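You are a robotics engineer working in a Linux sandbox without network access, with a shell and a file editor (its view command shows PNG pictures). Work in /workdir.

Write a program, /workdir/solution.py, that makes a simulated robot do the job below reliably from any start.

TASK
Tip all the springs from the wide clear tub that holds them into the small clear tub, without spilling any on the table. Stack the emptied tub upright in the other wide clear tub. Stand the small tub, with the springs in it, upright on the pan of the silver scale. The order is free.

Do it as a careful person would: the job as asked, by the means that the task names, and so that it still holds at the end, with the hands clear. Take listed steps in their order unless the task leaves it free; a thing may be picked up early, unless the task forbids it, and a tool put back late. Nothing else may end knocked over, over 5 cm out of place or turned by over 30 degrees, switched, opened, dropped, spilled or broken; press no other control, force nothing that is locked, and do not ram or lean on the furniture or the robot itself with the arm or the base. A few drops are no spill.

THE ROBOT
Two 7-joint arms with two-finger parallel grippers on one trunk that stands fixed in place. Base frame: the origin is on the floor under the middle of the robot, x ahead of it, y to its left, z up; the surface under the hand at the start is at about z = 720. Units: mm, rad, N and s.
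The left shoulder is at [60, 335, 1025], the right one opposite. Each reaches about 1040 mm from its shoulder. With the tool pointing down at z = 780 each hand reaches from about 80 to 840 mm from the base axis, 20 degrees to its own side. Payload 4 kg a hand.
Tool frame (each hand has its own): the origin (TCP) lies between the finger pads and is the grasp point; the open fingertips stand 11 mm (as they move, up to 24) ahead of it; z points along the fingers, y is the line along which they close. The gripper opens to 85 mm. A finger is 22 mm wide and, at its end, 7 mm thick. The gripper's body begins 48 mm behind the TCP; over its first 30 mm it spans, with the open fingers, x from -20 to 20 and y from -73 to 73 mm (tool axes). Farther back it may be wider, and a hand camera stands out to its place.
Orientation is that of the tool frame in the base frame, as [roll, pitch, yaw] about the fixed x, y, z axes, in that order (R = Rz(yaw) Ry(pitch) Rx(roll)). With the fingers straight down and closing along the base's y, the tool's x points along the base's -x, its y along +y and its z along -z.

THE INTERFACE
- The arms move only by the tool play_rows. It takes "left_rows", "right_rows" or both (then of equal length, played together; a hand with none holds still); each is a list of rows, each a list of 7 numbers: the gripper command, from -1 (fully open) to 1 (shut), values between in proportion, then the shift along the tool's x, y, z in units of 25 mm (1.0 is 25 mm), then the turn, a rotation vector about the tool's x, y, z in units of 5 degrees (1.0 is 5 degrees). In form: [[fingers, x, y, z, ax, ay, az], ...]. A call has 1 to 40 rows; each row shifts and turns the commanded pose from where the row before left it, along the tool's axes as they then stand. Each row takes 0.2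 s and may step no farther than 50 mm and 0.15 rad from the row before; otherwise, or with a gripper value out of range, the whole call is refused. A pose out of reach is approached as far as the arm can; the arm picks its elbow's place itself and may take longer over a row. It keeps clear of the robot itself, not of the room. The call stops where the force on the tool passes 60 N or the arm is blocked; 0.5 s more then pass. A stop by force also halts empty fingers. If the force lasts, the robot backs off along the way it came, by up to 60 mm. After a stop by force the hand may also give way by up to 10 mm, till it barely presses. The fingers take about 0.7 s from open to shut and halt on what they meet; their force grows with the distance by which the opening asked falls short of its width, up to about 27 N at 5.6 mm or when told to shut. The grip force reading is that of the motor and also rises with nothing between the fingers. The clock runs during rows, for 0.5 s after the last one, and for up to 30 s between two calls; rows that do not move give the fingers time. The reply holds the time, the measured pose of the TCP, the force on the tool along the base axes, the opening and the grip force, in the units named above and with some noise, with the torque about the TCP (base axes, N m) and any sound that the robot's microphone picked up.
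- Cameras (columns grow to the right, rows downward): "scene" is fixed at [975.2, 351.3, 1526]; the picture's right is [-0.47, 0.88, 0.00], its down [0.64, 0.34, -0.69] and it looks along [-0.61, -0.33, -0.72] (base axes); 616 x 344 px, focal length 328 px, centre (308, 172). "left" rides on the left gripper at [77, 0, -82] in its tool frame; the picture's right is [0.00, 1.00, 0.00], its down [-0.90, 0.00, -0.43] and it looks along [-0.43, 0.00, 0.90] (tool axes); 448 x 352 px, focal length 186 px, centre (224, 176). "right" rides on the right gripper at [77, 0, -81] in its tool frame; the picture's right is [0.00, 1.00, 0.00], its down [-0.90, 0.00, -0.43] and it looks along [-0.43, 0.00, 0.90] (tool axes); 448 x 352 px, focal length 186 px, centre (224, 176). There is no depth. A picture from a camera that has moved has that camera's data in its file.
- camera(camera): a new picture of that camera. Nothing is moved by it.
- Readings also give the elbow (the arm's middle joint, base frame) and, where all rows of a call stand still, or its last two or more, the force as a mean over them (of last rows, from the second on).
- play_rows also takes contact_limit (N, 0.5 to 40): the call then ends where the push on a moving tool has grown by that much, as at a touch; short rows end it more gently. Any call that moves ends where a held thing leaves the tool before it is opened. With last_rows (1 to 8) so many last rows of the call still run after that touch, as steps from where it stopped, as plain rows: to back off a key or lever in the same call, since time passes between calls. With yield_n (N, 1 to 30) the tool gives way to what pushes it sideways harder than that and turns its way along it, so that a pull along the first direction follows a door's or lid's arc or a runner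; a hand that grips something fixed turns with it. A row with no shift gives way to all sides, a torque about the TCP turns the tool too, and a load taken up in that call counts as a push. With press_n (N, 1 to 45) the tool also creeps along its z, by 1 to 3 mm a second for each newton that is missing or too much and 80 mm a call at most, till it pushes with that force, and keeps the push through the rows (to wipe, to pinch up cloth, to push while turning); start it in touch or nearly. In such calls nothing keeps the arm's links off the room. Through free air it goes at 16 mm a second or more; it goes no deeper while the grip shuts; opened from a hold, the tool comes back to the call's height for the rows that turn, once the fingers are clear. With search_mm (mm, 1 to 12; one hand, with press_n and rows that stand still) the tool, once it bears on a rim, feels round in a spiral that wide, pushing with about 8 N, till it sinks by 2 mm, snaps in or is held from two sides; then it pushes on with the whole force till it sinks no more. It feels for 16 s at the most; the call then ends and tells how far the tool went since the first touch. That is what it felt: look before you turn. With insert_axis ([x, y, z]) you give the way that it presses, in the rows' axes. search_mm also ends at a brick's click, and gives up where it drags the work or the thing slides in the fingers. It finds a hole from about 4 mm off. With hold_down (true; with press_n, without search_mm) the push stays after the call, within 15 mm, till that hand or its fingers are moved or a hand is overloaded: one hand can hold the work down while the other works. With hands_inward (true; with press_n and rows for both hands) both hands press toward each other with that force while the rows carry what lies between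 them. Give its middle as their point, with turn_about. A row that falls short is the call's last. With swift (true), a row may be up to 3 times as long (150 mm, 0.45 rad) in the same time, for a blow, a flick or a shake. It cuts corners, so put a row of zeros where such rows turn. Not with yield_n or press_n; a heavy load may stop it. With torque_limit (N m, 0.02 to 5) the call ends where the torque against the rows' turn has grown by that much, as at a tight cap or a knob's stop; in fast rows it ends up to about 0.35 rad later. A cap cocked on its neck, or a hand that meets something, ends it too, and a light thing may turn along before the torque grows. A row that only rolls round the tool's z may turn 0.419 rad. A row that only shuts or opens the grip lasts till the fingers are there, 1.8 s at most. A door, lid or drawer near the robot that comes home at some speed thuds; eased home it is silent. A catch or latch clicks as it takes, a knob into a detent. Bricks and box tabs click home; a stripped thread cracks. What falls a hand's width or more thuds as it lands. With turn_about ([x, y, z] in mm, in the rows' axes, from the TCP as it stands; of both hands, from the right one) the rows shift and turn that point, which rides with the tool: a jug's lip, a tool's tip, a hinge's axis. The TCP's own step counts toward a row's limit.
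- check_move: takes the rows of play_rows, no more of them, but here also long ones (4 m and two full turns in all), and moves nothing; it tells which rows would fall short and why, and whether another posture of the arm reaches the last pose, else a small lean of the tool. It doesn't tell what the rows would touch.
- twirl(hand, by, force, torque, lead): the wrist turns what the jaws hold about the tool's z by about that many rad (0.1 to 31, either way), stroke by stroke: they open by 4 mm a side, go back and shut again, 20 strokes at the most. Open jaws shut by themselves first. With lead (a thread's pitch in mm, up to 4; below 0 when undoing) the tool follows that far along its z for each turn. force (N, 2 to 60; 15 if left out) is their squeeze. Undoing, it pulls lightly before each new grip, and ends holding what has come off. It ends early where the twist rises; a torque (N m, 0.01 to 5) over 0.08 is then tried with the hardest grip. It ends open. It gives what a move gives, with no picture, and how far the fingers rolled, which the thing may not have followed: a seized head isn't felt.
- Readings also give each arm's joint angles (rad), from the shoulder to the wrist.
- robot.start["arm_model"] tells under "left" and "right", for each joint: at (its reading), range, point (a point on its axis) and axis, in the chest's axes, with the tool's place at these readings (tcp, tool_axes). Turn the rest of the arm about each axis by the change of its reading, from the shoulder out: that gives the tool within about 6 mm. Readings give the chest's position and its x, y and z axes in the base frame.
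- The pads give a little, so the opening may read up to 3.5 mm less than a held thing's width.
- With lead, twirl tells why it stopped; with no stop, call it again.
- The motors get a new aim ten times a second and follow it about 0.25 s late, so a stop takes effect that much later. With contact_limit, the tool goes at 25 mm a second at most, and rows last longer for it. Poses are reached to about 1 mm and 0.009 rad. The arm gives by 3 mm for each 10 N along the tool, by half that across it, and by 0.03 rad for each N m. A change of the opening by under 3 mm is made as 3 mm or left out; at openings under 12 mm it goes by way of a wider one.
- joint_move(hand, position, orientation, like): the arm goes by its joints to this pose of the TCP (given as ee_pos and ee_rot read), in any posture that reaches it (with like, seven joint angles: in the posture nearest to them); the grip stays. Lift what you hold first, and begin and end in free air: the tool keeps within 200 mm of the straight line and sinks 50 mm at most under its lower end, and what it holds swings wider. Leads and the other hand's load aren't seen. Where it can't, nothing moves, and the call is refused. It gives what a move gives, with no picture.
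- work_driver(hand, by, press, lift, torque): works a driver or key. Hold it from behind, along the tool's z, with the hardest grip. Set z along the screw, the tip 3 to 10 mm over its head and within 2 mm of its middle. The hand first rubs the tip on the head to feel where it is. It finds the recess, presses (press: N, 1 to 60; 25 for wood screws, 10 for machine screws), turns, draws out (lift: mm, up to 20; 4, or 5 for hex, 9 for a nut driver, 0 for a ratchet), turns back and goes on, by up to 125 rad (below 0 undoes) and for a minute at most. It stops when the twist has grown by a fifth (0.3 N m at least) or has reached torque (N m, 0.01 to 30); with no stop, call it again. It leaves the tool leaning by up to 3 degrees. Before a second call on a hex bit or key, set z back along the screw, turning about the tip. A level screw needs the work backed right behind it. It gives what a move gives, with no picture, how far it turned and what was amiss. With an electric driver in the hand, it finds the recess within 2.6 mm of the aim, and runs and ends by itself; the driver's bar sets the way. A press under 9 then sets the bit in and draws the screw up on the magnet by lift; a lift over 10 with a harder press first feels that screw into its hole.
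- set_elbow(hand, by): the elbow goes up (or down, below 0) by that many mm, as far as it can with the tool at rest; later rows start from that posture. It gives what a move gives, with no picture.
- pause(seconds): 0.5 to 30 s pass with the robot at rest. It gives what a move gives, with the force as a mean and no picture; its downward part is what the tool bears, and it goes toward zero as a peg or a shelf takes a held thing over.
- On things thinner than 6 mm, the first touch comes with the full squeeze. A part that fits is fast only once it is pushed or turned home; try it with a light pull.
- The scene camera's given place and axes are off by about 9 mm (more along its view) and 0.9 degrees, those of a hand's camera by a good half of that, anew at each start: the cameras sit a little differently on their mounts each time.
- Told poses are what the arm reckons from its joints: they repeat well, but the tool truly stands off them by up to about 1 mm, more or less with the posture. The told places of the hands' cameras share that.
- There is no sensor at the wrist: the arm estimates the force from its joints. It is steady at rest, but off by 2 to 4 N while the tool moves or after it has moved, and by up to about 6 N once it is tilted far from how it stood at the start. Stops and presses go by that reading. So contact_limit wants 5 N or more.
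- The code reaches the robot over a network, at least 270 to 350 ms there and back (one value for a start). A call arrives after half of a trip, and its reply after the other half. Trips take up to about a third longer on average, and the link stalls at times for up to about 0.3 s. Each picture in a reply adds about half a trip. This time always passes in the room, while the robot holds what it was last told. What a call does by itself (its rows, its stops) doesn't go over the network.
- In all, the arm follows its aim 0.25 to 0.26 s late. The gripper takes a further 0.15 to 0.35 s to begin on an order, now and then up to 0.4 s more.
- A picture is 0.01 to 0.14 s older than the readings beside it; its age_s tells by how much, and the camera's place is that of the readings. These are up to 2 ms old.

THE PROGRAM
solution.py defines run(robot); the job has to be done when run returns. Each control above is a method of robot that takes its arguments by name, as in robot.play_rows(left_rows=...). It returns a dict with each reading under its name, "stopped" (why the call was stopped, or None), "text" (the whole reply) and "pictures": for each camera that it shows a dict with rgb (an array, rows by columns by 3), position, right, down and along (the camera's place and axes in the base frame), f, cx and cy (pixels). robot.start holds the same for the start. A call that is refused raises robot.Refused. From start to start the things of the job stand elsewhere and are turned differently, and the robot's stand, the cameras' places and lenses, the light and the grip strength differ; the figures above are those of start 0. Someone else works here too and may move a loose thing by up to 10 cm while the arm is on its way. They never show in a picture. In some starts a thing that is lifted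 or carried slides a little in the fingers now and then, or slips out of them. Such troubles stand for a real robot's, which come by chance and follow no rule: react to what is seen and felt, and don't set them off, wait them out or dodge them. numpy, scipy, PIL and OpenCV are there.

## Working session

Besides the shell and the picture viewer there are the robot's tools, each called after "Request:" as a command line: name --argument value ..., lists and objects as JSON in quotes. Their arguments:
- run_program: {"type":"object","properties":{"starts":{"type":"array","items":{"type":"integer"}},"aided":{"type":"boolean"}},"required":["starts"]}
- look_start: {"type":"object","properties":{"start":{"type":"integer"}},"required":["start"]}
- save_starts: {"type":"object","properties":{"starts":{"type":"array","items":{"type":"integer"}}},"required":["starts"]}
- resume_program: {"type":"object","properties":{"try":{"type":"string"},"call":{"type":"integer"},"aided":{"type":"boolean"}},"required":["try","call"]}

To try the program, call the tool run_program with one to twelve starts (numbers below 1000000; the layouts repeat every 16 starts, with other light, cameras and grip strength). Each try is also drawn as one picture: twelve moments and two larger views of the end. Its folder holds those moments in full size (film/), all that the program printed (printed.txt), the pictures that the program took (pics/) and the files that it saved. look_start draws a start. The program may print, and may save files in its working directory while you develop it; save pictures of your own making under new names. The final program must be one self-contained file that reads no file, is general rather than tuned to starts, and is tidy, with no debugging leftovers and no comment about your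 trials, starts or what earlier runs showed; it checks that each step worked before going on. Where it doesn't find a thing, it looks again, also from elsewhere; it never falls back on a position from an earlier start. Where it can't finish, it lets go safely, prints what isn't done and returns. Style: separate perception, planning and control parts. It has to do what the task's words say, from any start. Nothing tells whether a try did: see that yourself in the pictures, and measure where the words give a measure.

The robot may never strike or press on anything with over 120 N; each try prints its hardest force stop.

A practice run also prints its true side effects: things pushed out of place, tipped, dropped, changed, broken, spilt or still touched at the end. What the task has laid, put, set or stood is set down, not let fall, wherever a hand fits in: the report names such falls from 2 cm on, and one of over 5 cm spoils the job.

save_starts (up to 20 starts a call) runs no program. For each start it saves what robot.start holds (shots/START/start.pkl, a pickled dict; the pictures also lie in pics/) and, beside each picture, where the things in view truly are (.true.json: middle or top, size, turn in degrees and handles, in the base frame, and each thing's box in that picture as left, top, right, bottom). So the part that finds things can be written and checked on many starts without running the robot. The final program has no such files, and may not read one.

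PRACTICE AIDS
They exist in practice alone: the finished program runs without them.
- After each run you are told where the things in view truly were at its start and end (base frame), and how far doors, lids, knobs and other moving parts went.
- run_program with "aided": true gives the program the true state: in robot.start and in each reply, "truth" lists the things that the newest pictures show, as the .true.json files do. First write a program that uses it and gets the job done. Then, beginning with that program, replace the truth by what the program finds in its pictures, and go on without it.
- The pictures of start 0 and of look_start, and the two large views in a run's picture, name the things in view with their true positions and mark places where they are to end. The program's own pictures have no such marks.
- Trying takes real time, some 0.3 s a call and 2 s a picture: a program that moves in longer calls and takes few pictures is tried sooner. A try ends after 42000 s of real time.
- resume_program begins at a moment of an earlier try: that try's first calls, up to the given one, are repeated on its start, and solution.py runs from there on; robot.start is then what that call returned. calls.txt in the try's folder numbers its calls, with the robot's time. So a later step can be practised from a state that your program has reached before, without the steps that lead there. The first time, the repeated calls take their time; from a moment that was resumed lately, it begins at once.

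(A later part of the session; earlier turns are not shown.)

Request:
run_program --starts '[3004,3005,3006,3007,3008,3009,3010,3011,3012,3013,3014,3015]'

```text
start 3004: the program ran to its end; ended at 226 s after 99 calls; force stops 0; side effects: none; picture: runs/033_start3004/film.png
truly, at the start (base frame, mm): clear spring tub middle [300.0, 230.0, 751.0], turned -96.0 degrees; small packing tub middle [430.0, -88.0, 748.0], turned 180.0 degrees; empty clear tub middle [618.0, -169.0, 751.0], turned 171.0 degrees; small scale pan top [740.0, 52.0, 738.0], turned 180.0 degrees; cord lock barrel middle [451.0, 197.0, 725.0], turned 165.0 degrees; cord lock barrel middle [340.0, 70.0, 725.0], turned 180.0 degrees; cord lock barrel middle [413.0, 2.0, 725.0], turned -85.0 degrees; cord lock barrel middle [494.0, 239.0, 725.0], turned -124.0 degrees; cord lock barrel middle [380.0, -6.0, 725.0], turned -5.0 degrees; cord lock barrel middle [339.0, 24.0, 725.0], turned 93.0 degrees; cord lock barrel middle [300.0, 70.0, 725.0], turned 180.0 degrees; cord lock barrel middle [513.0, 254.0, 725.0], turned -46.0 degrees; cord lock barrel middle [347.0, -11.0, 725.0], turned -145.0 degrees; cord lock barrel middle [533.0, 253.0, 725.0], turned 14.0 degrees; finished cord lock middle [388.0, -235.0, 729.0], turned 108.0 degrees; finished cord lock middle [345.0, -235.0, 729.0], turned 62.0 degrees
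truly, at the end (base frame, mm): clear spring tub middle [618.0, -169.0, 775.0], turned -143.0 degrees; small packing tub middle [736.0, 50.0, 766.0], turned 176.0 degrees; empty clear tub middle [618.0, -169.0, 751.0], turned 171.0 degrees; small scale pan top [740.0, 52.0, 738.0], turned 180.0 degrees; small scale middle [740.0, 70.0, 729.0], turned 180.0 degrees; cord lock plunger middle [594.0, 35.0, 723.0], turned 155.0 degrees; small scale tare button middle [685.0, 156.0, 739.0], slid to -0.0 (shut 0.0, open 2.0); cord lock plunger middle [594.0, 84.0, 723.0], turned -133.0 degrees; cord lock plunger middle [548.0, 37.0, 723.0], turned -136.0 degrees; cord lock plunger middle [553.0, 75.0, 723.0], turned -8.0 degrees; cord lock plunger middle [551.0, 111.0, 723.0], turned -67.0 degrees; cord lock plunger middle [538.0, 92.0, 723.0], turned 8.0 degrees; cord lock plunger middle [503.0, 50.0, 723.0], turned 111.0 degrees; cord lock plunger middle [519.0, 110.0, 723.0], turned -127.0 degrees; cord lock barrel middle [649.0, 288.0, 735.0], turned 15.0 degrees; cord lock barrel middle [633.0, 286.0, 725.0], turned -163.0 degrees
truly, parts that move: small scale tare button slides from 0 (shut) to 2 (open) mm: -0 at the start, -0 to -0 on the way, -0 at the end; cord lock button slides from 0 (shut) to 5 (open) mm: -0 at the start, -0 to -0 on the way, -0 at the end
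Done.

start 3005: the program ran to its end; ended at 230 s after 99 calls; force stops 0; side effects: none; picture: runs/033_start3005/film.png
truly, at the start (base frame, mm): clear spring tub middle [255.0, 147.0, 751.0], turned -18.0 degrees; small packing tub middle [380.0, -187.0, 748.0], turned -180.0 degrees; empty clear tub middle [551.0, -266.0, 751.0], turned 1.0 degrees; small scale pan top [690.0, -48.0, 738.0], turned -180.0 degrees; cord lock barrel middle [444.0, 139.0, 725.0], turned -123.0 degrees; cord lock barrel middle [401.0, 97.0, 725.0], turned 165.0 degrees; cord lock barrel middle [502.0, 226.0, 750.0], turned 127.0 degrees; cord lock barrel middle [463.0, 154.0, 725.0], turned -46.0 degrees; cord lock barrel middle [483.0, 153.0, 725.0], turned 14.0 degrees; cord lock barrel middle [521.0, 229.0, 752.0], turned -160.0 degrees; cord lock barrel middle [495.0, 187.0, 731.0], turned 115.0 degrees; cord lock barrel middle [514.0, 204.0, 737.0], turned -25.0 degrees; cord lock barrel middle [475.0, 186.0, 725.0], turned -37.0 degrees; cord lock barrel middle [541.0, 221.0, 748.0], turned -30.0 degrees; cord lock plunger middle [469.0, 10.0, 723.0], turned -127.0 degrees; cord lock barrel middle [465.0, 194.0, 725.0], turned -26.0 degrees
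truly, at the end (base frame, mm): clear spring tub middle [551.0, -265.0, 778.0], turned -76.0 degrees; small packing tub middle [689.0, -50.0, 766.0], turned 179.0 degrees; empty clear tub middle [551.0, -265.0, 751.0], turned 2.0 degrees; small scale pan top [690.0, -48.0, 738.0], turned 180.0 degrees; small scale middle [690.0, -30.0, 729.0], turned 180.0 degrees; small scale tare button middle [635.0, 56.0, 739.0], slid to -0.0 (shut 0.0, open 2.0); cord lock plunger middle [544.0, -65.0, 723.0], turned 155.0 degrees; cord lock plunger middle [544.0, -16.0, 723.0], turned -132.0 degrees; cord lock plunger middle [498.0, -63.0, 723.0], turned -136.0 degrees; cord lock plunger middle [503.0, -24.0, 723.0], turned -8.0 degrees; cord lock plunger middle [501.0, 11.0, 723.0], turned -67.0 degrees; cord lock plunger middle [488.0, -8.0, 723.0], turned 8.0 degrees; cord lock plunger middle [453.0, -50.0, 723.0], turned 111.0 degrees; cord lock plunger middle [469.0, 10.0, 723.0], turned -127.0 degrees; cord lock barrel middle [599.0, 188.0, 735.0], turned 15.0 degrees; cord lock barrel middle [583.0, 186.0, 725.0], turned -163.0 degrees
truly, parts that move: small scale tare button slides from 0 (shut) to 2 (open) mm: -0 at the start, -0 to -0 on the way, -0 at the end; cord lock button slides from 0 (shut) to 5 (open) mm: -0 at the start, -0 to -0 on the way, -0 at the end
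Done.

start 3006: the program ran to its end; ended at 236 s after 99 calls; force stops 0; side effects: none; picture: runs/033_start3006/film.png
truly, at the start (base frame, mm): clear spring tub middle [320.0, 218.0, 751.0], turned -28.0 degrees; small packing tub middle [430.0, -138.0, 748.0], turned 180.0 degrees; empty clear tub middle [654.0, -200.0, 751.0], turned -157.0 degrees; small scale pan top [740.0, 2.0, 738.0], turned 180.0 degrees; finished cord lock middle [510.0, -375.0, 725.0], turned -70.0 degrees; finished cord lock middle [565.0, -350.0, 725.0], turned 25.0 degrees; finished cord lock middle [622.0, -385.0, 725.0], turned 70.0 degrees; finished cord lock middle [388.0, -325.0, 729.0], turned 77.0 degrees; finished cord lock middle [388.0, -285.0, 729.0], turned 108.0 degrees; finished cord lock middle [660.0, -355.0, 725.0], turned -20.0 degrees; finished cord lock middle [345.0, -325.0, 729.0], turned 107.0 degrees; green parts tray middle [345.0, -305.0, 737.0], turned -178.0 degrees; cord lock barrel middle [451.0, 147.0, 725.0], turned 165.0 degrees; finished cord lock middle [345.0, -285.0, 729.0], turned 62.0 degrees; red parts tray middle [340.0, -440.0, 737.0], turned 177.0 degrees; cord lock barrel middle [494.0, 189.0, 725.0], turned -124.0 degrees
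truly, at the end (base frame, mm): clear spring tub middle [655.0, -200.0, 778.0], turned -77.0 degrees; small packing tub middle [740.0, 1.0, 766.0], turned 178.0 degrees; empty clear tub middle [654.0, -200.0, 751.0], turned -156.0 degrees; small scale pan top [740.0, 2.0, 738.0], turned 180.0 degrees; small scale middle [740.0, 20.0, 729.0], turned 180.0 degrees; small scale tare button middle [685.0, 106.0, 739.0], slid to -0.0 (shut 0.0, open 2.0); cord lock plunger middle [594.0, -15.0, 723.0], turned 155.0 degrees; cord lock plunger middle [594.0, 34.0, 723.0], turned -133.0 degrees; cord lock plunger middle [548.0, -13.0, 723.0], turned -136.0 degrees; cord lock plunger middle [553.0, 25.0, 723.0], turned -8.0 degrees; cord lock plunger middle [551.0, 61.0, 723.0], turned -67.0 degrees; cord lock plunger middle [538.0, 42.0, 723.0], turned 8.0 degrees; cord lock plunger middle [503.0, 0.0, 723.0], turned 111.0 degrees; cord lock plunger middle [519.0, 60.0, 723.0], turned -127.0 degrees; cord lock barrel middle [649.0, 238.0, 735.0], turned 15.0 degrees; cord lock barrel middle [657.0, 248.0, 730.0], turned 34.0 degrees
truly, parts that move: small scale tare button slides from 0 (shut) to 2 (open) mm: -0 at the start, -0 to -0 on the way, -0 at the end; cord lock button slides from 0 (shut) to 5 (open) mm: -0 at the start, -0 to -0 on the way, -0 at the end
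Done.

start 3007: the program ran to its end; ended at 222 s after 99 calls; force stops 0; side effects: none; picture: runs/033_start3007/film.png
truly, at the start (base frame, mm): clear spring tub middle [322.0, 160.0, 751.0], turned -84.0 degrees; small packing tub middle [430.0, -138.0, 748.0], turned 180.0 degrees; empty clear tub middle [568.0, -141.0, 751.0], turned 93.0 degrees; small scale pan top [740.0, 2.0, 738.0], turned 180.0 degrees; finished cord lock middle [388.0, -285.0, 729.0], turned 108.0 degrees; finished cord lock middle [388.0, -325.0, 729.0], turned 77.0 degrees; green parts tray middle [345.0, -305.0, 737.0], turned -178.0 degrees; finished cord lock middle [510.0, -375.0, 725.0], turned -70.0 degrees; finished cord lock middle [345.0, -285.0, 729.0], turned 62.0 degrees; finished cord lock middle [345.0, -325.0, 729.0], turned 107.0 degrees; finished cord lock middle [565.0, -350.0, 725.0], turned 25.0 degrees; cord lock barrel middle [451.0, 147.0, 725.0], turned 165.0 degrees; finished cord lock middle [301.0, -285.0, 729.0], turned -113.0 degrees; cord lock barrel middle [494.0, 189.0, 725.0], turned -124.0 degrees; finished cord lock middle [301.0, -325.0, 729.0], turned -107.0 degrees; cord lock barrel middle [513.0, 204.0, 725.0], turned -46.0 degrees
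truly, at the end (base frame, mm): clear spring tub middle [568.0, -139.0, 775.0], turned -109.0 degrees; small packing tub middle [739.0, 1.0, 766.0], turned 178.0 degrees; empty clear tub middle [569.0, -138.0, 751.0], turned 93.0 degrees; small scale pan top [740.0, 2.0, 738.0], turned 180.0 degrees; small scale middle [740.0, 20.0, 729.0], turned 180.0 degrees; small scale tare button middle [685.0, 106.0, 739.0], slid to -0.0 (shut 0.0, open 2.0); cord lock plunger middle [594.0, -15.0, 723.0], turned 155.0 degrees; cord lock plunger middle [594.0, 34.0, 723.0], turned -133.0 degrees; cord lock plunger middle [548.0, -13.0, 723.0], turned -136.0 degrees; cord lock plunger middle [553.0, 25.0, 723.0], turned -8.0 degrees; cord lock plunger middle [551.0, 61.0, 723.0], turned -67.0 degrees; cord lock plunger middle [538.0, 42.0, 723.0], turned 8.0 degrees; cord lock plunger middle [503.0, 0.0, 723.0], turned 111.0 degrees; cord lock plunger middle [519.0, 60.0, 723.0], turned -127.0 degrees; cord lock barrel middle [649.0, 238.0, 735.0], turned 15.0 degrees; cord lock barrel middle [640.0, 255.0, 735.0], turned 144.0 degrees
truly, parts that move: small scale tare button slides from 0 (shut) to 2 (open) mm: -0 at the start, -0 to -0 on the way, -0 at the end; cord lock button slides from 0 (shut) to 5 (open) mm: -0 at the start, -0 to -0 on the way, -0 at the end
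Done.

start 3008: the program ran to its end; ended at 223 s after 99 calls; force stops 0; side effects: none; picture: runs/033_start3008/film.png
truly, at the start (base frame, mm): clear spring tub middle [258.0, 248.0, 751.0], turned 78.0 degrees; small packing tub middle [380.0, -88.0, 748.0], turned 180.0 degrees; empty clear tub middle [580.0, -167.0, 751.0], turned -41.0 degrees; small scale pan top [690.0, 52.0, 738.0], turned 180.0 degrees; cord lock barrel middle [401.0, 197.0, 725.0], turned 165.0 degrees; cord lock barrel middle [444.0, 239.0, 725.0], turned -124.0 degrees; cord lock barrel middle [463.0, 254.0, 725.0], turned -46.0 degrees; cord lock barrel middle [483.0, 253.0, 725.0], turned 14.0 degrees; finished cord lock middle [338.0, -235.0, 729.0], turned 108.0 degrees; cord lock barrel middle [502.0, 326.0, 750.0], turned 127.0 degrees; cord lock barrel middle [495.0, 287.0, 731.0], turned 115.0 degrees; cord lock barrel middle [521.0, 329.0, 752.0], turned -160.0 degrees; cord lock barrel middle [475.0, 286.0, 725.0], turned -37.0 degrees; cord lock barrel middle [514.0, 304.0, 737.0], turned -25.0 degrees; finished cord lock middle [338.0, -275.0, 729.0], turned 77.0 degrees; cord lock barrel middle [465.0, 293.0, 725.0], turned -26.0 degrees
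truly, at the end (base frame, mm): clear spring tub middle [580.0, -167.0, 775.0], turned 26.0 degrees; small packing tub middle [694.0, 50.0, 766.0], turned 166.0 degrees; empty clear tub middle [580.0, -167.0, 751.0], turned -41.0 degrees; small scale pan top [690.0, 52.0, 738.0], turned 180.0 degrees; small scale middle [690.0, 70.0, 729.0], turned 180.0 degrees; cord lock plunger middle [544.0, 35.0, 723.0], turned 155.0 degrees; small scale tare button middle [635.0, 156.0, 739.0], slid to -0.0 (shut 0.0, open 2.0); cord lock plunger middle [544.0, 84.0, 723.0], turned -133.0 degrees; cord lock plunger middle [498.0, 37.0, 723.0], turned -136.0 degrees; cord lock plunger middle [503.0, 75.0, 723.0], turned -8.0 degrees; cord lock plunger middle [501.0, 111.0, 723.0], turned -67.0 degrees; cord lock plunger middle [488.0, 92.0, 723.0], turned 8.0 degrees; cord lock plunger middle [453.0, 50.0, 723.0], turned 111.0 degrees; cord lock plunger middle [469.0, 110.0, 723.0], turned -127.0 degrees; cord lock barrel middle [599.0, 288.0, 735.0], turned 15.0 degrees; cord lock barrel middle [583.0, 286.0, 725.0], turned -163.0 degrees
truly, parts that move: small scale tare button slides from 0 (shut) to 2 (open) mm: -0 at the start, -0 to -0 on the way, -0 at the end; cord lock button slides from 0 (shut) to 5 (open) mm: -0 at the start, -0 to -0 on the way, -0 at the end
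Done.

start 3009: the program ran to its end; ended at 228 s after 99 calls; force stops 0; side effects: none; picture: runs/033_start3009/film.png
truly, at the start (base frame, mm): clear spring tub middle [320.0, 210.0, 751.0], turned -179.0 degrees; small packing tub middle [430.0, -87.0, 748.0], turned -180.0 degrees; empty clear tub middle [636.0, -139.0, 751.0], turned -172.0 degrees; small scale pan top [740.0, 52.0, 738.0], turned 180.0 degrees; finished cord lock middle [388.0, -235.0, 729.0], turned 108.0 degrees; finished cord lock middle [345.0, -235.0, 729.0], turned 62.0 degrees; finished cord lock middle [388.0, -275.0, 729.0], turned 77.0 degrees; green parts tray middle [345.0, -255.0, 737.0], turned -178.0 degrees; finished cord lock middle [345.0, -275.0, 729.0], turned 107.0 degrees; finished cord lock middle [302.0, -235.0, 729.0], turned -113.0 degrees; cord lock barrel middle [451.0, 197.0, 725.0], turned 165.0 degrees; finished cord lock middle [302.0, -275.0, 729.0], turned -107.0 degrees; cord lock barrel middle [494.0, 239.0, 725.0], turned -123.0 degrees; cord lock barrel middle [413.0, 2.0, 725.0], turned -85.0 degrees; cord lock barrel middle [380.0, -6.0, 725.0], turned -5.0 degrees; cord lock barrel middle [347.0, -10.0, 725.0], turned -145.0 degrees
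truly, at the end (base frame, mm): clear spring tub middle [638.0, -139.0, 775.0], turned 142.0 degrees; small packing tub middle [736.0, 52.0, 766.0], turned 177.0 degrees; empty clear tub middle [637.0, -139.0, 751.0], turned -173.0 degrees; small scale pan top [740.0, 52.0, 738.0], turned -180.0 degrees; small scale middle [740.0, 70.0, 729.0], turned -180.0 degrees; cord lock plunger middle [594.0, 35.0, 723.0], turned 155.0 degrees; small scale tare button middle [685.0, 156.0, 739.0], slid to -0.0 (shut 0.0, open 2.0); cord lock plunger middle [594.0, 84.0, 723.0], turned -132.0 degrees; cord lock plunger middle [548.0, 37.0, 723.0], turned -136.0 degrees; cord lock plunger middle [553.0, 76.0, 723.0], turned -8.0 degrees; cord lock plunger middle [551.0, 111.0, 723.0], turned -67.0 degrees; cord lock plunger middle [538.0, 92.0, 723.0], turned 8.0 degrees; cord lock plunger middle [503.0, 50.0, 723.0], turned 111.0 degrees; cord lock plunger middle [519.0, 110.0, 723.0], turned -127.0 degrees; cord lock barrel middle [649.0, 288.0, 735.0], turned 15.0 degrees; cord lock barrel middle [633.0, 286.0, 725.0], turned -163.0 degrees
truly, parts that move: small scale tare button slides from 0 (shut) to 2 (open) mm: -0 at the start, -0 to -0 on the way, -0 at the end; cord lock button slides from 0 (shut) to 5 (open) mm: -0 at the start, -0 to -0 on the way, -0 at the end
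Done.

start 3010: the program ran to its end; ended at 227 s after 99 calls; force stops 0; side effects: none; picture: runs/033_start3010/film.png
truly, at the start (base frame, mm): clear spring tub middle [343.0, 214.0, 751.0], turned 180.0 degrees; small packing tub middle [430.0, -88.0, 748.0], turned 180.0 degrees; empty clear tub middle [627.0, -170.0, 751.0], turned -95.0 degrees; small scale pan top [740.0, 52.0, 738.0], turned 180.0 degrees; cord lock barrel middle [451.0, 197.0, 725.0], turned 165.0 degrees; cord lock barrel middle [340.0, 70.0, 725.0], turned 180.0 degrees; cord lock barrel middle [413.0, 2.0, 725.0], turned -85.0 degrees; cord lock barrel middle [494.0, 239.0, 725.0], turned -124.0 degrees; finished cord lock middle [388.0, -275.0, 729.0], turned 77.0 degrees; cord lock barrel middle [380.0, -6.0, 725.0], turned -5.0 degrees; finished cord lock middle [510.0, -325.0, 725.0], turned -70.0 degrees; cord lock barrel middle [339.0, 24.0, 725.0], turned 93.0 degrees; finished cord lock middle [388.0, -235.0, 729.0], turned 108.0 degrees; cord lock barrel middle [513.0, 254.0, 725.0], turned -46.0 degrees; cord lock barrel middle [300.0, 70.0, 725.0], turned 180.0 degrees; cord lock barrel middle [533.0, 253.0, 725.0], turned 14.0 degrees
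truly, at the end (base frame, mm): clear spring tub middle [629.0, -171.0, 775.0], turned 132.0 degrees; small packing tub middle [736.0, 51.0, 766.0], turned 178.0 degrees; empty clear tub middle [629.0, -171.0, 751.0], turned -94.0 degrees; small scale pan top [740.0, 52.0, 738.0], turned 180.0 degrees; small scale middle [740.0, 70.0, 729.0], turned 180.0 degrees; cord lock plunger middle [594.0, 35.0, 723.0], turned 155.0 degrees; small scale tare button middle [685.0, 156.0, 739.0], slid to -0.0 (shut 0.0, open 2.0); cord lock plunger middle [594.0, 84.0, 723.0], turned -133.0 degrees; cord lock plunger middle [548.0, 37.0, 723.0], turned -136.0 degrees; cord lock plunger middle [553.0, 75.0, 723.0], turned -8.0 degrees; cord lock plunger middle [551.0, 111.0, 723.0], turned -67.0 degrees; cord lock plunger middle [538.0, 92.0, 723.0], turned 8.0 degrees; cord lock plunger middle [503.0, 50.0, 723.0], turned 111.0 degrees; cord lock plunger middle [519.0, 110.0, 723.0], turned -127.0 degrees; cord lock barrel middle [649.0, 288.0, 735.0], turned 15.0 degrees; cord lock barrel middle [633.0, 286.0, 725.0], turned -163.0 degrees
truly, parts that move: small scale tare button slides from 0 (shut) to 2 (open) mm: -0 at the start, -0 to -0 on the way, -0 at the end; cord lock button slides from 0 (shut) to 5 (open) mm: -0 at the start, -0 to -0 on the way, -0 at the end
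Done.

start 3011: the program ran to its end; ended at 228 s after 99 calls; force stops 0; side effects: none; picture: runs/033_start3011/film.png
truly, at the start (base frame, mm): clear spring tub middle [323.0, 194.0, 751.0], turned -69.0 degrees; small packing tub middle [430.0, -88.0, 748.0], turned 180.0 degrees; empty clear tub middle [612.0, -180.0, 751.0], turned -102.0 degrees; small scale pan top [740.0, 52.0, 738.0], turned 180.0 degrees; finished cord lock middle [388.0, -275.0, 729.0], turned 77.0 degrees; finished cord lock middle [510.0, -325.0, 725.0], turned -70.0 degrees; finished cord lock middle [388.0, -235.0, 729.0], turned 108.0 degrees; green parts tray middle [345.0, -255.0, 737.0], turned -178.0 degrees; finished cord lock middle [345.0, -275.0, 729.0], turned 107.0 degrees; finished cord lock middle [565.0, -300.0, 725.0], turned 25.0 degrees; finished cord lock middle [345.0, -235.0, 729.0], turned 62.0 degrees; red parts tray middle [340.0, -390.0, 737.0], turned 177.0 degrees; finished cord lock middle [301.0, -275.0, 729.0], turned -107.0 degrees; finished cord lock middle [301.0, -235.0, 729.0], turned -113.0 degrees; finished cord lock middle [622.0, -335.0, 725.0], turned 70.0 degrees; cord lock barrel middle [451.0, 197.0, 725.0], turned 165.0 degrees
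truly, at the end (base frame, mm): clear spring tub middle [613.0, -180.0, 778.0], turned -114.0 degrees; small packing tub middle [738.0, 52.0, 766.0], turned 176.0 degrees; empty clear tub middle [613.0, -180.0, 751.0], turned -102.0 degrees; small scale pan top [740.0, 52.0, 738.0], turned 180.0 degrees; small scale middle [740.0, 70.0, 729.0], turned 180.0 degrees; cord lock plunger middle [594.0, 35.0, 723.0], turned 155.0 degrees; small scale tare button middle [685.0, 156.0, 739.0], slid to -0.0 (shut 0.0, open 2.0); cord lock plunger middle [594.0, 84.0, 723.0], turned -133.0 degrees; cord lock plunger middle [548.0, 37.0, 723.0], turned -136.0 degrees; cord lock plunger middle [553.0, 75.0, 723.0], turned -8.0 degrees; cord lock plunger middle [551.0, 111.0, 723.0], turned -67.0 degrees; cord lock plunger middle [538.0, 92.0, 723.0], turned 8.0 degrees; cord lock plunger middle [503.0, 50.0, 723.0], turned 111.0 degrees; cord lock plunger middle [519.0, 110.0, 723.0], turned -127.0 degrees; cord lock barrel middle [649.0, 288.0, 735.0], turned 15.0 degrees; cord lock barrel middle [633.0, 286.0, 725.0], turned -163.0 degrees
truly, parts that move: small scale tare button slides from 0 (shut) to 2 (open) mm: -0 at the start, -0 to -0 on the way, -0 at the end; cord lock button slides from 0 (shut) to 5 (open) mm: -0 at the start, -0 to -0 on the way, -0 at the end
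Done.

start 3012: the program ran to its end; ended at 229 s after 99 calls; force stops 0; side effects: none; picture: runs/033_start3012/film.png
truly, at the start (base frame, mm): clear spring tub middle [316.0, 236.0, 751.0], turned 68.0 degrees; small packing tub middle [430.0, -88.0, 748.0], turned 180.0 degrees; empty clear tub middle [664.0, -131.0, 751.0], turned -2.0 degrees; small scale pan top [740.0, 52.0, 738.0], turned 180.0 degrees; finished cord lock middle [388.0, -235.0, 729.0], turned 108.0 degrees; finished cord lock middle [345.0, -235.0, 729.0], turned 62.0 degrees; finished cord lock middle [388.0, -275.0, 729.0], turned 77.0 degrees; green parts tray middle [345.0, -255.0, 737.0], turned -178.0 degrees; cord lock barrel middle [451.0, 197.0, 725.0], turned 165.0 degrees; finished cord lock middle [345.0, -275.0, 729.0], turned 107.0 degrees; finished cord lock middle [301.0, -235.0, 729.0], turned -113.0 degrees; finished cord lock middle [301.0, -275.0, 729.0], turned -107.0 degrees; cord lock barrel middle [494.0, 239.0, 725.0], turned -124.0 degrees; cord lock barrel middle [340.0, 70.0, 725.0], turned 180.0 degrees; cord lock barrel middle [413.0, 2.0, 725.0], turned -85.0 degrees; cord lock barrel middle [513.0, 254.0, 725.0], turned -46.0 degrees
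truly, at the end (base frame, mm): clear spring tub middle [667.0, -132.0, 775.0], turned 22.0 degrees; small packing tub middle [737.0, 51.0, 766.0], turned 175.0 degrees; empty clear tub middle [667.0, -131.0, 751.0], turned 0.0 degrees; small scale pan top [740.0, 52.0, 738.0], turned 180.0 degrees; small scale middle [740.0, 70.0, 729.0], turned 180.0 degrees; cord lock plunger middle [594.0, 35.0, 723.0], turned 155.0 degrees; small scale tare button middle [685.0, 156.0, 739.0], slid to -0.0 (shut 0.0, open 2.0); cord lock plunger middle [594.0, 84.0, 723.0], turned -133.0 degrees; cord lock plunger middle [548.0, 37.0, 723.0], turned -136.0 degrees; cord lock plunger middle [553.0, 75.0, 723.0], turned -8.0 degrees; cord lock plunger middle [551.0, 111.0, 723.0], turned -67.0 degrees; cord lock plunger middle [538.0, 92.0, 723.0], turned 8.0 degrees; cord lock plunger middle [503.0, 50.0, 723.0], turned 111.0 degrees; cord lock plunger middle [519.0, 110.0, 723.0], turned -127.0 degrees; cord lock barrel middle [649.0, 288.0, 735.0], turned 15.0 degrees; cord lock barrel middle [633.0, 286.0, 725.0], turned -163.0 degrees
truly, parts that move: small scale tare button slides from 0 (shut) to 2 (open) mm: -0 at the start, -0 to -0 on the way, -0 at the end; cord lock button slides from 0 (shut) to 5 (open) mm: -0 at the start, -0 to -0 on the way, -0 at the end
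Done.

start 3013: the program ran to its end; ended at 224 s after 99 calls; force stops 0; side effects: none; picture: runs/033_start3013/film.png
truly, at the start (base frame, mm): clear spring tub middle [310.0, 106.0, 751.0], turned -73.0 degrees; small packing tub middle [430.0, -188.0, 748.0], turned 180.0 degrees; empty clear tub middle [578.0, -298.0, 751.0], turned 175.0 degrees; small scale pan top [740.0, -48.0, 738.0], turned 180.0 degrees; cord lock barrel middle [451.0, 97.0, 725.0], turned 165.0 degrees; cord lock barrel middle [494.0, 139.0, 725.0], turned -124.0 degrees; cord lock barrel middle [513.0, 154.0, 725.0], turned -46.0 degrees; cord lock barrel middle [533.0, 153.0, 725.0], turned 14.0 degrees; cord lock barrel middle [552.0, 226.0, 750.0], turned 127.0 degrees; cord lock barrel middle [545.0, 187.0, 731.0], turned 115.0 degrees; cord lock barrel middle [571.0, 229.0, 752.0], turned -160.0 degrees; cord lock barrel middle [525.0, 186.0, 725.0], turned -37.0 degrees; cord lock barrel middle [515.0, 193.0, 725.0], turned -26.0 degrees; cord lock barrel middle [524.0, 225.0, 735.0], turned 101.0 degrees; cord lock barrel middle [564.0, 204.0, 737.0], turned -25.0 degrees; cord lock barrel middle [550.0, 219.0, 735.0], turned 124.0 degrees
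truly, at the end (base frame, mm): clear spring tub middle [552.0, -297.0, 778.0], turned -128.0 degrees; small packing tub middle [740.0, -49.0, 766.0], turned -179.0 degrees; empty clear tub middle [554.0, -297.0, 751.0], turned 175.0 degrees; small scale pan top [740.0, -48.0, 738.0], turned 180.0 degrees; small scale middle [740.0, -30.0, 729.0], turned 180.0 degrees; small scale tare button middle [685.0, 56.0, 739.0], slid to -0.0 (shut 0.0, open 2.0); cord lock plunger middle [594.0, -65.0, 723.0], turned 155.0 degrees; cord lock plunger middle [594.0, -16.0, 723.0], turned -133.0 degrees; cord lock plunger middle [553.0, -25.0, 723.0], turned -8.0 degrees; cord lock plunger middle [548.0, -63.0, 723.0], turned -136.0 degrees; cord lock plunger middle [551.0, 11.0, 723.0], turned -67.0 degrees; cord lock plunger middle [538.0, -8.0, 723.0], turned 8.0 degrees; cord lock plunger middle [503.0, -50.0, 723.0], turned 111.0 degrees; cord lock plunger middle [519.0, 10.0, 723.0], turned -127.0 degrees; cord lock barrel middle [649.0, 188.0, 735.0], turned 15.0 degrees; cord lock barrel middle [633.0, 186.0, 725.0], turned -163.0 degrees
truly, parts that move: small scale tare button slides from 0 (shut) to 2 (open) mm: -0 at the start, -0 to -0 on the way, -0 at the end; cord lock button slides from 0 (shut) to 5 (open) mm: -0 at the start, -0 to -0 on the way, -0 at the end
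Done.

start 3014: the program ran to its end; ended at 228 s after 99 calls; force stops 0; side effects: none; picture: runs/033_start3014/film.png
truly, at the start (base frame, mm): clear spring tub middle [361.0, 208.0, 751.0], turned 122.0 degrees; small packing tub middle [480.0, -138.0, 748.0], turned 180.0 degrees; empty clear tub middle [736.0, -204.0, 751.0], turned 162.0 degrees; small scale pan top [790.0, 2.0, 738.0], turned 180.0 degrees; finished cord lock middle [438.0, -285.0, 729.0], turned 108.0 degrees; finished cord lock middle [438.0, -325.0, 729.0], turned 77.0 degrees; finished cord lock middle [395.0, -285.0, 729.0], turned 62.0 degrees; green parts tray middle [395.0, -305.0, 737.0], turned -178.0 degrees; finished cord lock middle [395.0, -325.0, 729.0], turned 107.0 degrees; finished cord lock middle [351.0, -285.0, 729.0], turned -113.0 degrees; cord lock button middle [341.0, -281.0, 729.0], slid to -0.0 (shut 0.0, open 5.0); finished cord lock middle [560.0, -375.0, 725.0], turned -70.0 degrees; finished cord lock middle [351.0, -325.0, 729.0], turned -107.0 degrees; finished cord lock middle [615.0, -350.0, 725.0], turned 25.0 degrees; cord lock barrel middle [463.0, -48.0, 725.0], turned -85.0 degrees; cord lock barrel middle [430.0, -56.0, 725.0], turned -5.0 degrees
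truly, at the end (base frame, mm): clear spring tub middle [736.0, -205.0, 775.0], turned 71.0 degrees; small packing tub middle [784.0, 1.0, 766.0], turned 180.0 degrees; empty clear tub middle [736.0, -205.0, 751.0], turned 161.0 degrees; small scale pan top [790.0, 2.0, 738.0], turned 180.0 degrees; small scale middle [790.0, 20.0, 729.0], turned 180.0 degrees; cord lock plunger middle [644.0, -15.0, 723.0], turned 155.0 degrees; small scale tare button middle [735.0, 106.0, 739.0], slid to -0.0 (shut 0.0, open 2.0); cord lock plunger middle [644.0, 34.0, 723.0], turned -133.0 degrees; cord lock plunger middle [598.0, -13.0, 723.0], turned -136.0 degrees; cord lock plunger middle [603.0, 25.0, 723.0], turned -8.0 degrees; cord lock plunger middle [601.0, 61.0, 723.0], turned -67.0 degrees; cord lock plunger middle [588.0, 42.0, 723.0], turned 8.0 degrees; cord lock plunger middle [553.0, 0.0, 723.0], turned 111.0 degrees; cord lock plunger middle [569.0, 60.0, 723.0], turned -127.0 degrees; cord lock barrel middle [699.0, 238.0, 735.0], turned 15.0 degrees; cord lock barrel middle [463.0, -48.0, 725.0], turned -85.0 degrees
truly, parts that move: cord lock button slides from 0 (shut) to 5 (open) mm: -0 at the start, -0 to -0 on the way, -0 at the end; small scale tare button slides from 0 (shut) to 2 (open) mm: -0 at the start, -0 to -0 on the way, -0 at the end
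Done.

start 3015: the program ran to its end; ended at 221 s after 99 calls; force stops 0; side effects: none; picture: runs/033_start3015/film.png
truly, at the start (base frame, mm): clear spring tub middle [299.0, 191.0, 751.0], turned 4.0 degrees; small packing tub middle [430.0, -137.0, 748.0], turned -180.0 degrees; empty clear tub middle [566.0, -133.0, 751.0], turned -2.0 degrees; small scale pan top [740.0, 2.0, 738.0], turned 180.0 degrees; finished cord lock middle [388.0, -285.0, 729.0], turned 108.0 degrees; finished cord lock middle [345.0, -285.0, 729.0], turned 62.0 degrees; green parts tray middle [345.0, -305.0, 737.0], turned -178.0 degrees; finished cord lock middle [388.0, -325.0, 729.0], turned 77.0 degrees; finished cord lock middle [302.0, -285.0, 729.0], turned -113.0 degrees; finished cord lock middle [345.0, -325.0, 729.0], turned 107.0 degrees; cord lock barrel middle [451.0, 147.0, 725.0], turned 165.0 degrees; finished cord lock middle [302.0, -325.0, 729.0], turned -107.0 degrees; cord lock barrel middle [494.0, 189.0, 725.0], turned -123.0 degrees; cord lock barrel middle [347.0, -60.0, 725.0], turned -145.0 degrees; cord lock barrel middle [380.0, -56.0, 725.0], turned -5.0 degrees; cord lock barrel middle [413.0, -48.0, 725.0], turned -85.0 degrees
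truly, at the end (base frame, mm): clear spring tub middle [566.0, -131.0, 775.0], turned 0.0 degrees; small packing tub middle [737.0, 2.0, 766.0], turned -179.0 degrees; empty clear tub middle [566.0, -131.0, 751.0], turned 0.0 degrees; small scale pan top [740.0, 2.0, 738.0], turned -180.0 degrees; small scale middle [740.0, 20.0, 729.0], turned -180.0 degrees; cord lock plunger middle [594.0, -15.0, 723.0], turned 155.0 degrees; small scale tare button middle [685.0, 106.0, 739.0], slid to -0.0 (shut 0.0, open 2.0); cord lock plunger middle [594.0, 34.0, 723.0], turned -132.0 degrees; cord lock plunger middle [548.0, -13.0, 723.0], turned -136.0 degrees; cord lock plunger middle [553.0, 26.0, 723.0], turned -8.0 degrees; cord lock plunger middle [551.0, 61.0, 723.0], turned -67.0 degrees; cord lock plunger middle [538.0, 42.0, 723.0], turned 8.0 degrees; cord lock plunger middle [503.0, 0.0, 723.0], turned 111.0 degrees; cord lock plunger middle [519.0, 60.0, 723.0], turned -127.0 degrees; cord lock barrel middle [633.0, 236.0, 725.0], turned -163.0 degrees; cord lock barrel middle [413.0, -48.0, 725.0], turned -85.0 degrees
truly, parts that move: small scale tare button slides from 0 (shut) to 2 (open) mm: -0 at the start, -0 to -0 on the way, -0 at the end; cord lock button slides from 0 (shut) to 5 (open) mm: -0 at the start, -0 to -0 on the way, -0 at the end
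Done.
```

```bash
cd /workdir && cat dev/fin.py && ls runs | tail -30 && python3 dev/fin.py runs/033* && ls runs/033_start3013 && ls runs/033_start3013/pics
```

```text
import sys,glob,cv2,numpy as np
ims=[]
for run in sys.argv[1:]:
    p=sorted(glob.glob(run+'/pics/*right.png'))
    for k in (-9,-1):
        im=cv2.imread(p[k])[:270,30:420].copy(); cv2.putText(im,run[-4:],(2,14),0,.5,(0,0,255)); ims.append(im)
while len(ims)%4: ims.append(ims[0]*0)
cv2.imwrite('/tmp/m.png',np.vstack([np.hstack(ims[i:i+4]) for i in range(0,len(ims),4)]))
028_start106
028_start123
028_start43
029_start106
029_start123
029_start43
030_start106
030_start123
030_start43
031_start106
031_start123
031_start43
032_start101
032_start133
032_start2010
032_start2011
032_start29
032_start39
033_start3004
033_start3005
033_start3006
033_start3007
033_start3008
033_start3009
033_start3010
033_start3011
033_start3012
033_start3013
033_start3014
033_start3015
calls.txt
film
film.png
pics
printed.txt
solution.py
000_left.json
000_left.png
000_right.json
000_right.png
000_scene.json
000_scene.png
007_right.json
007_right.png
009_right.json
009_right.png
012_right.json
012_right.png
014_right.json
014_right.png
017_right.json
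017_right.png
022_right.json
022_right.png
025_right.json
025_right.png
027_right.json
027_right.png
030_right.json
030_right.png
032_right.json
032_right.png
036_right.json
036_right.png
040_right.json
040_right.png
042_right.json
042_right.png
045_right.json
045_right.png
048_right.json
048_right.png
051_right.json
051_right.png
054_right.json
054_right.png
057_right.json
057_right.png
060_right.json
060_right.png
063_right.json
063_right.png
066_right.json
066_right.png
068_right.json
068_right.png
071_right.json
071_right.png
074_right.json
074_right.png
076_right.json
076_right.png
079_right.json
079_right.png
081_right.json
081_right.png
084_right.json
084_right.png
086_right.json
086_right.png
088_right.json
088_right.png
093_right.json
093_right.png
095_right.json
095_right.png
100_right.json
100_right.png
105_right.json
105_right.png
107_right.json
107_right.png
109_right.json
109_right.png
111_right.json
111_right.png
114_right.json
114_right.png
117_right.json
117_right.png
119_right.json
119_right.png
124_right.json
124_right.png
```

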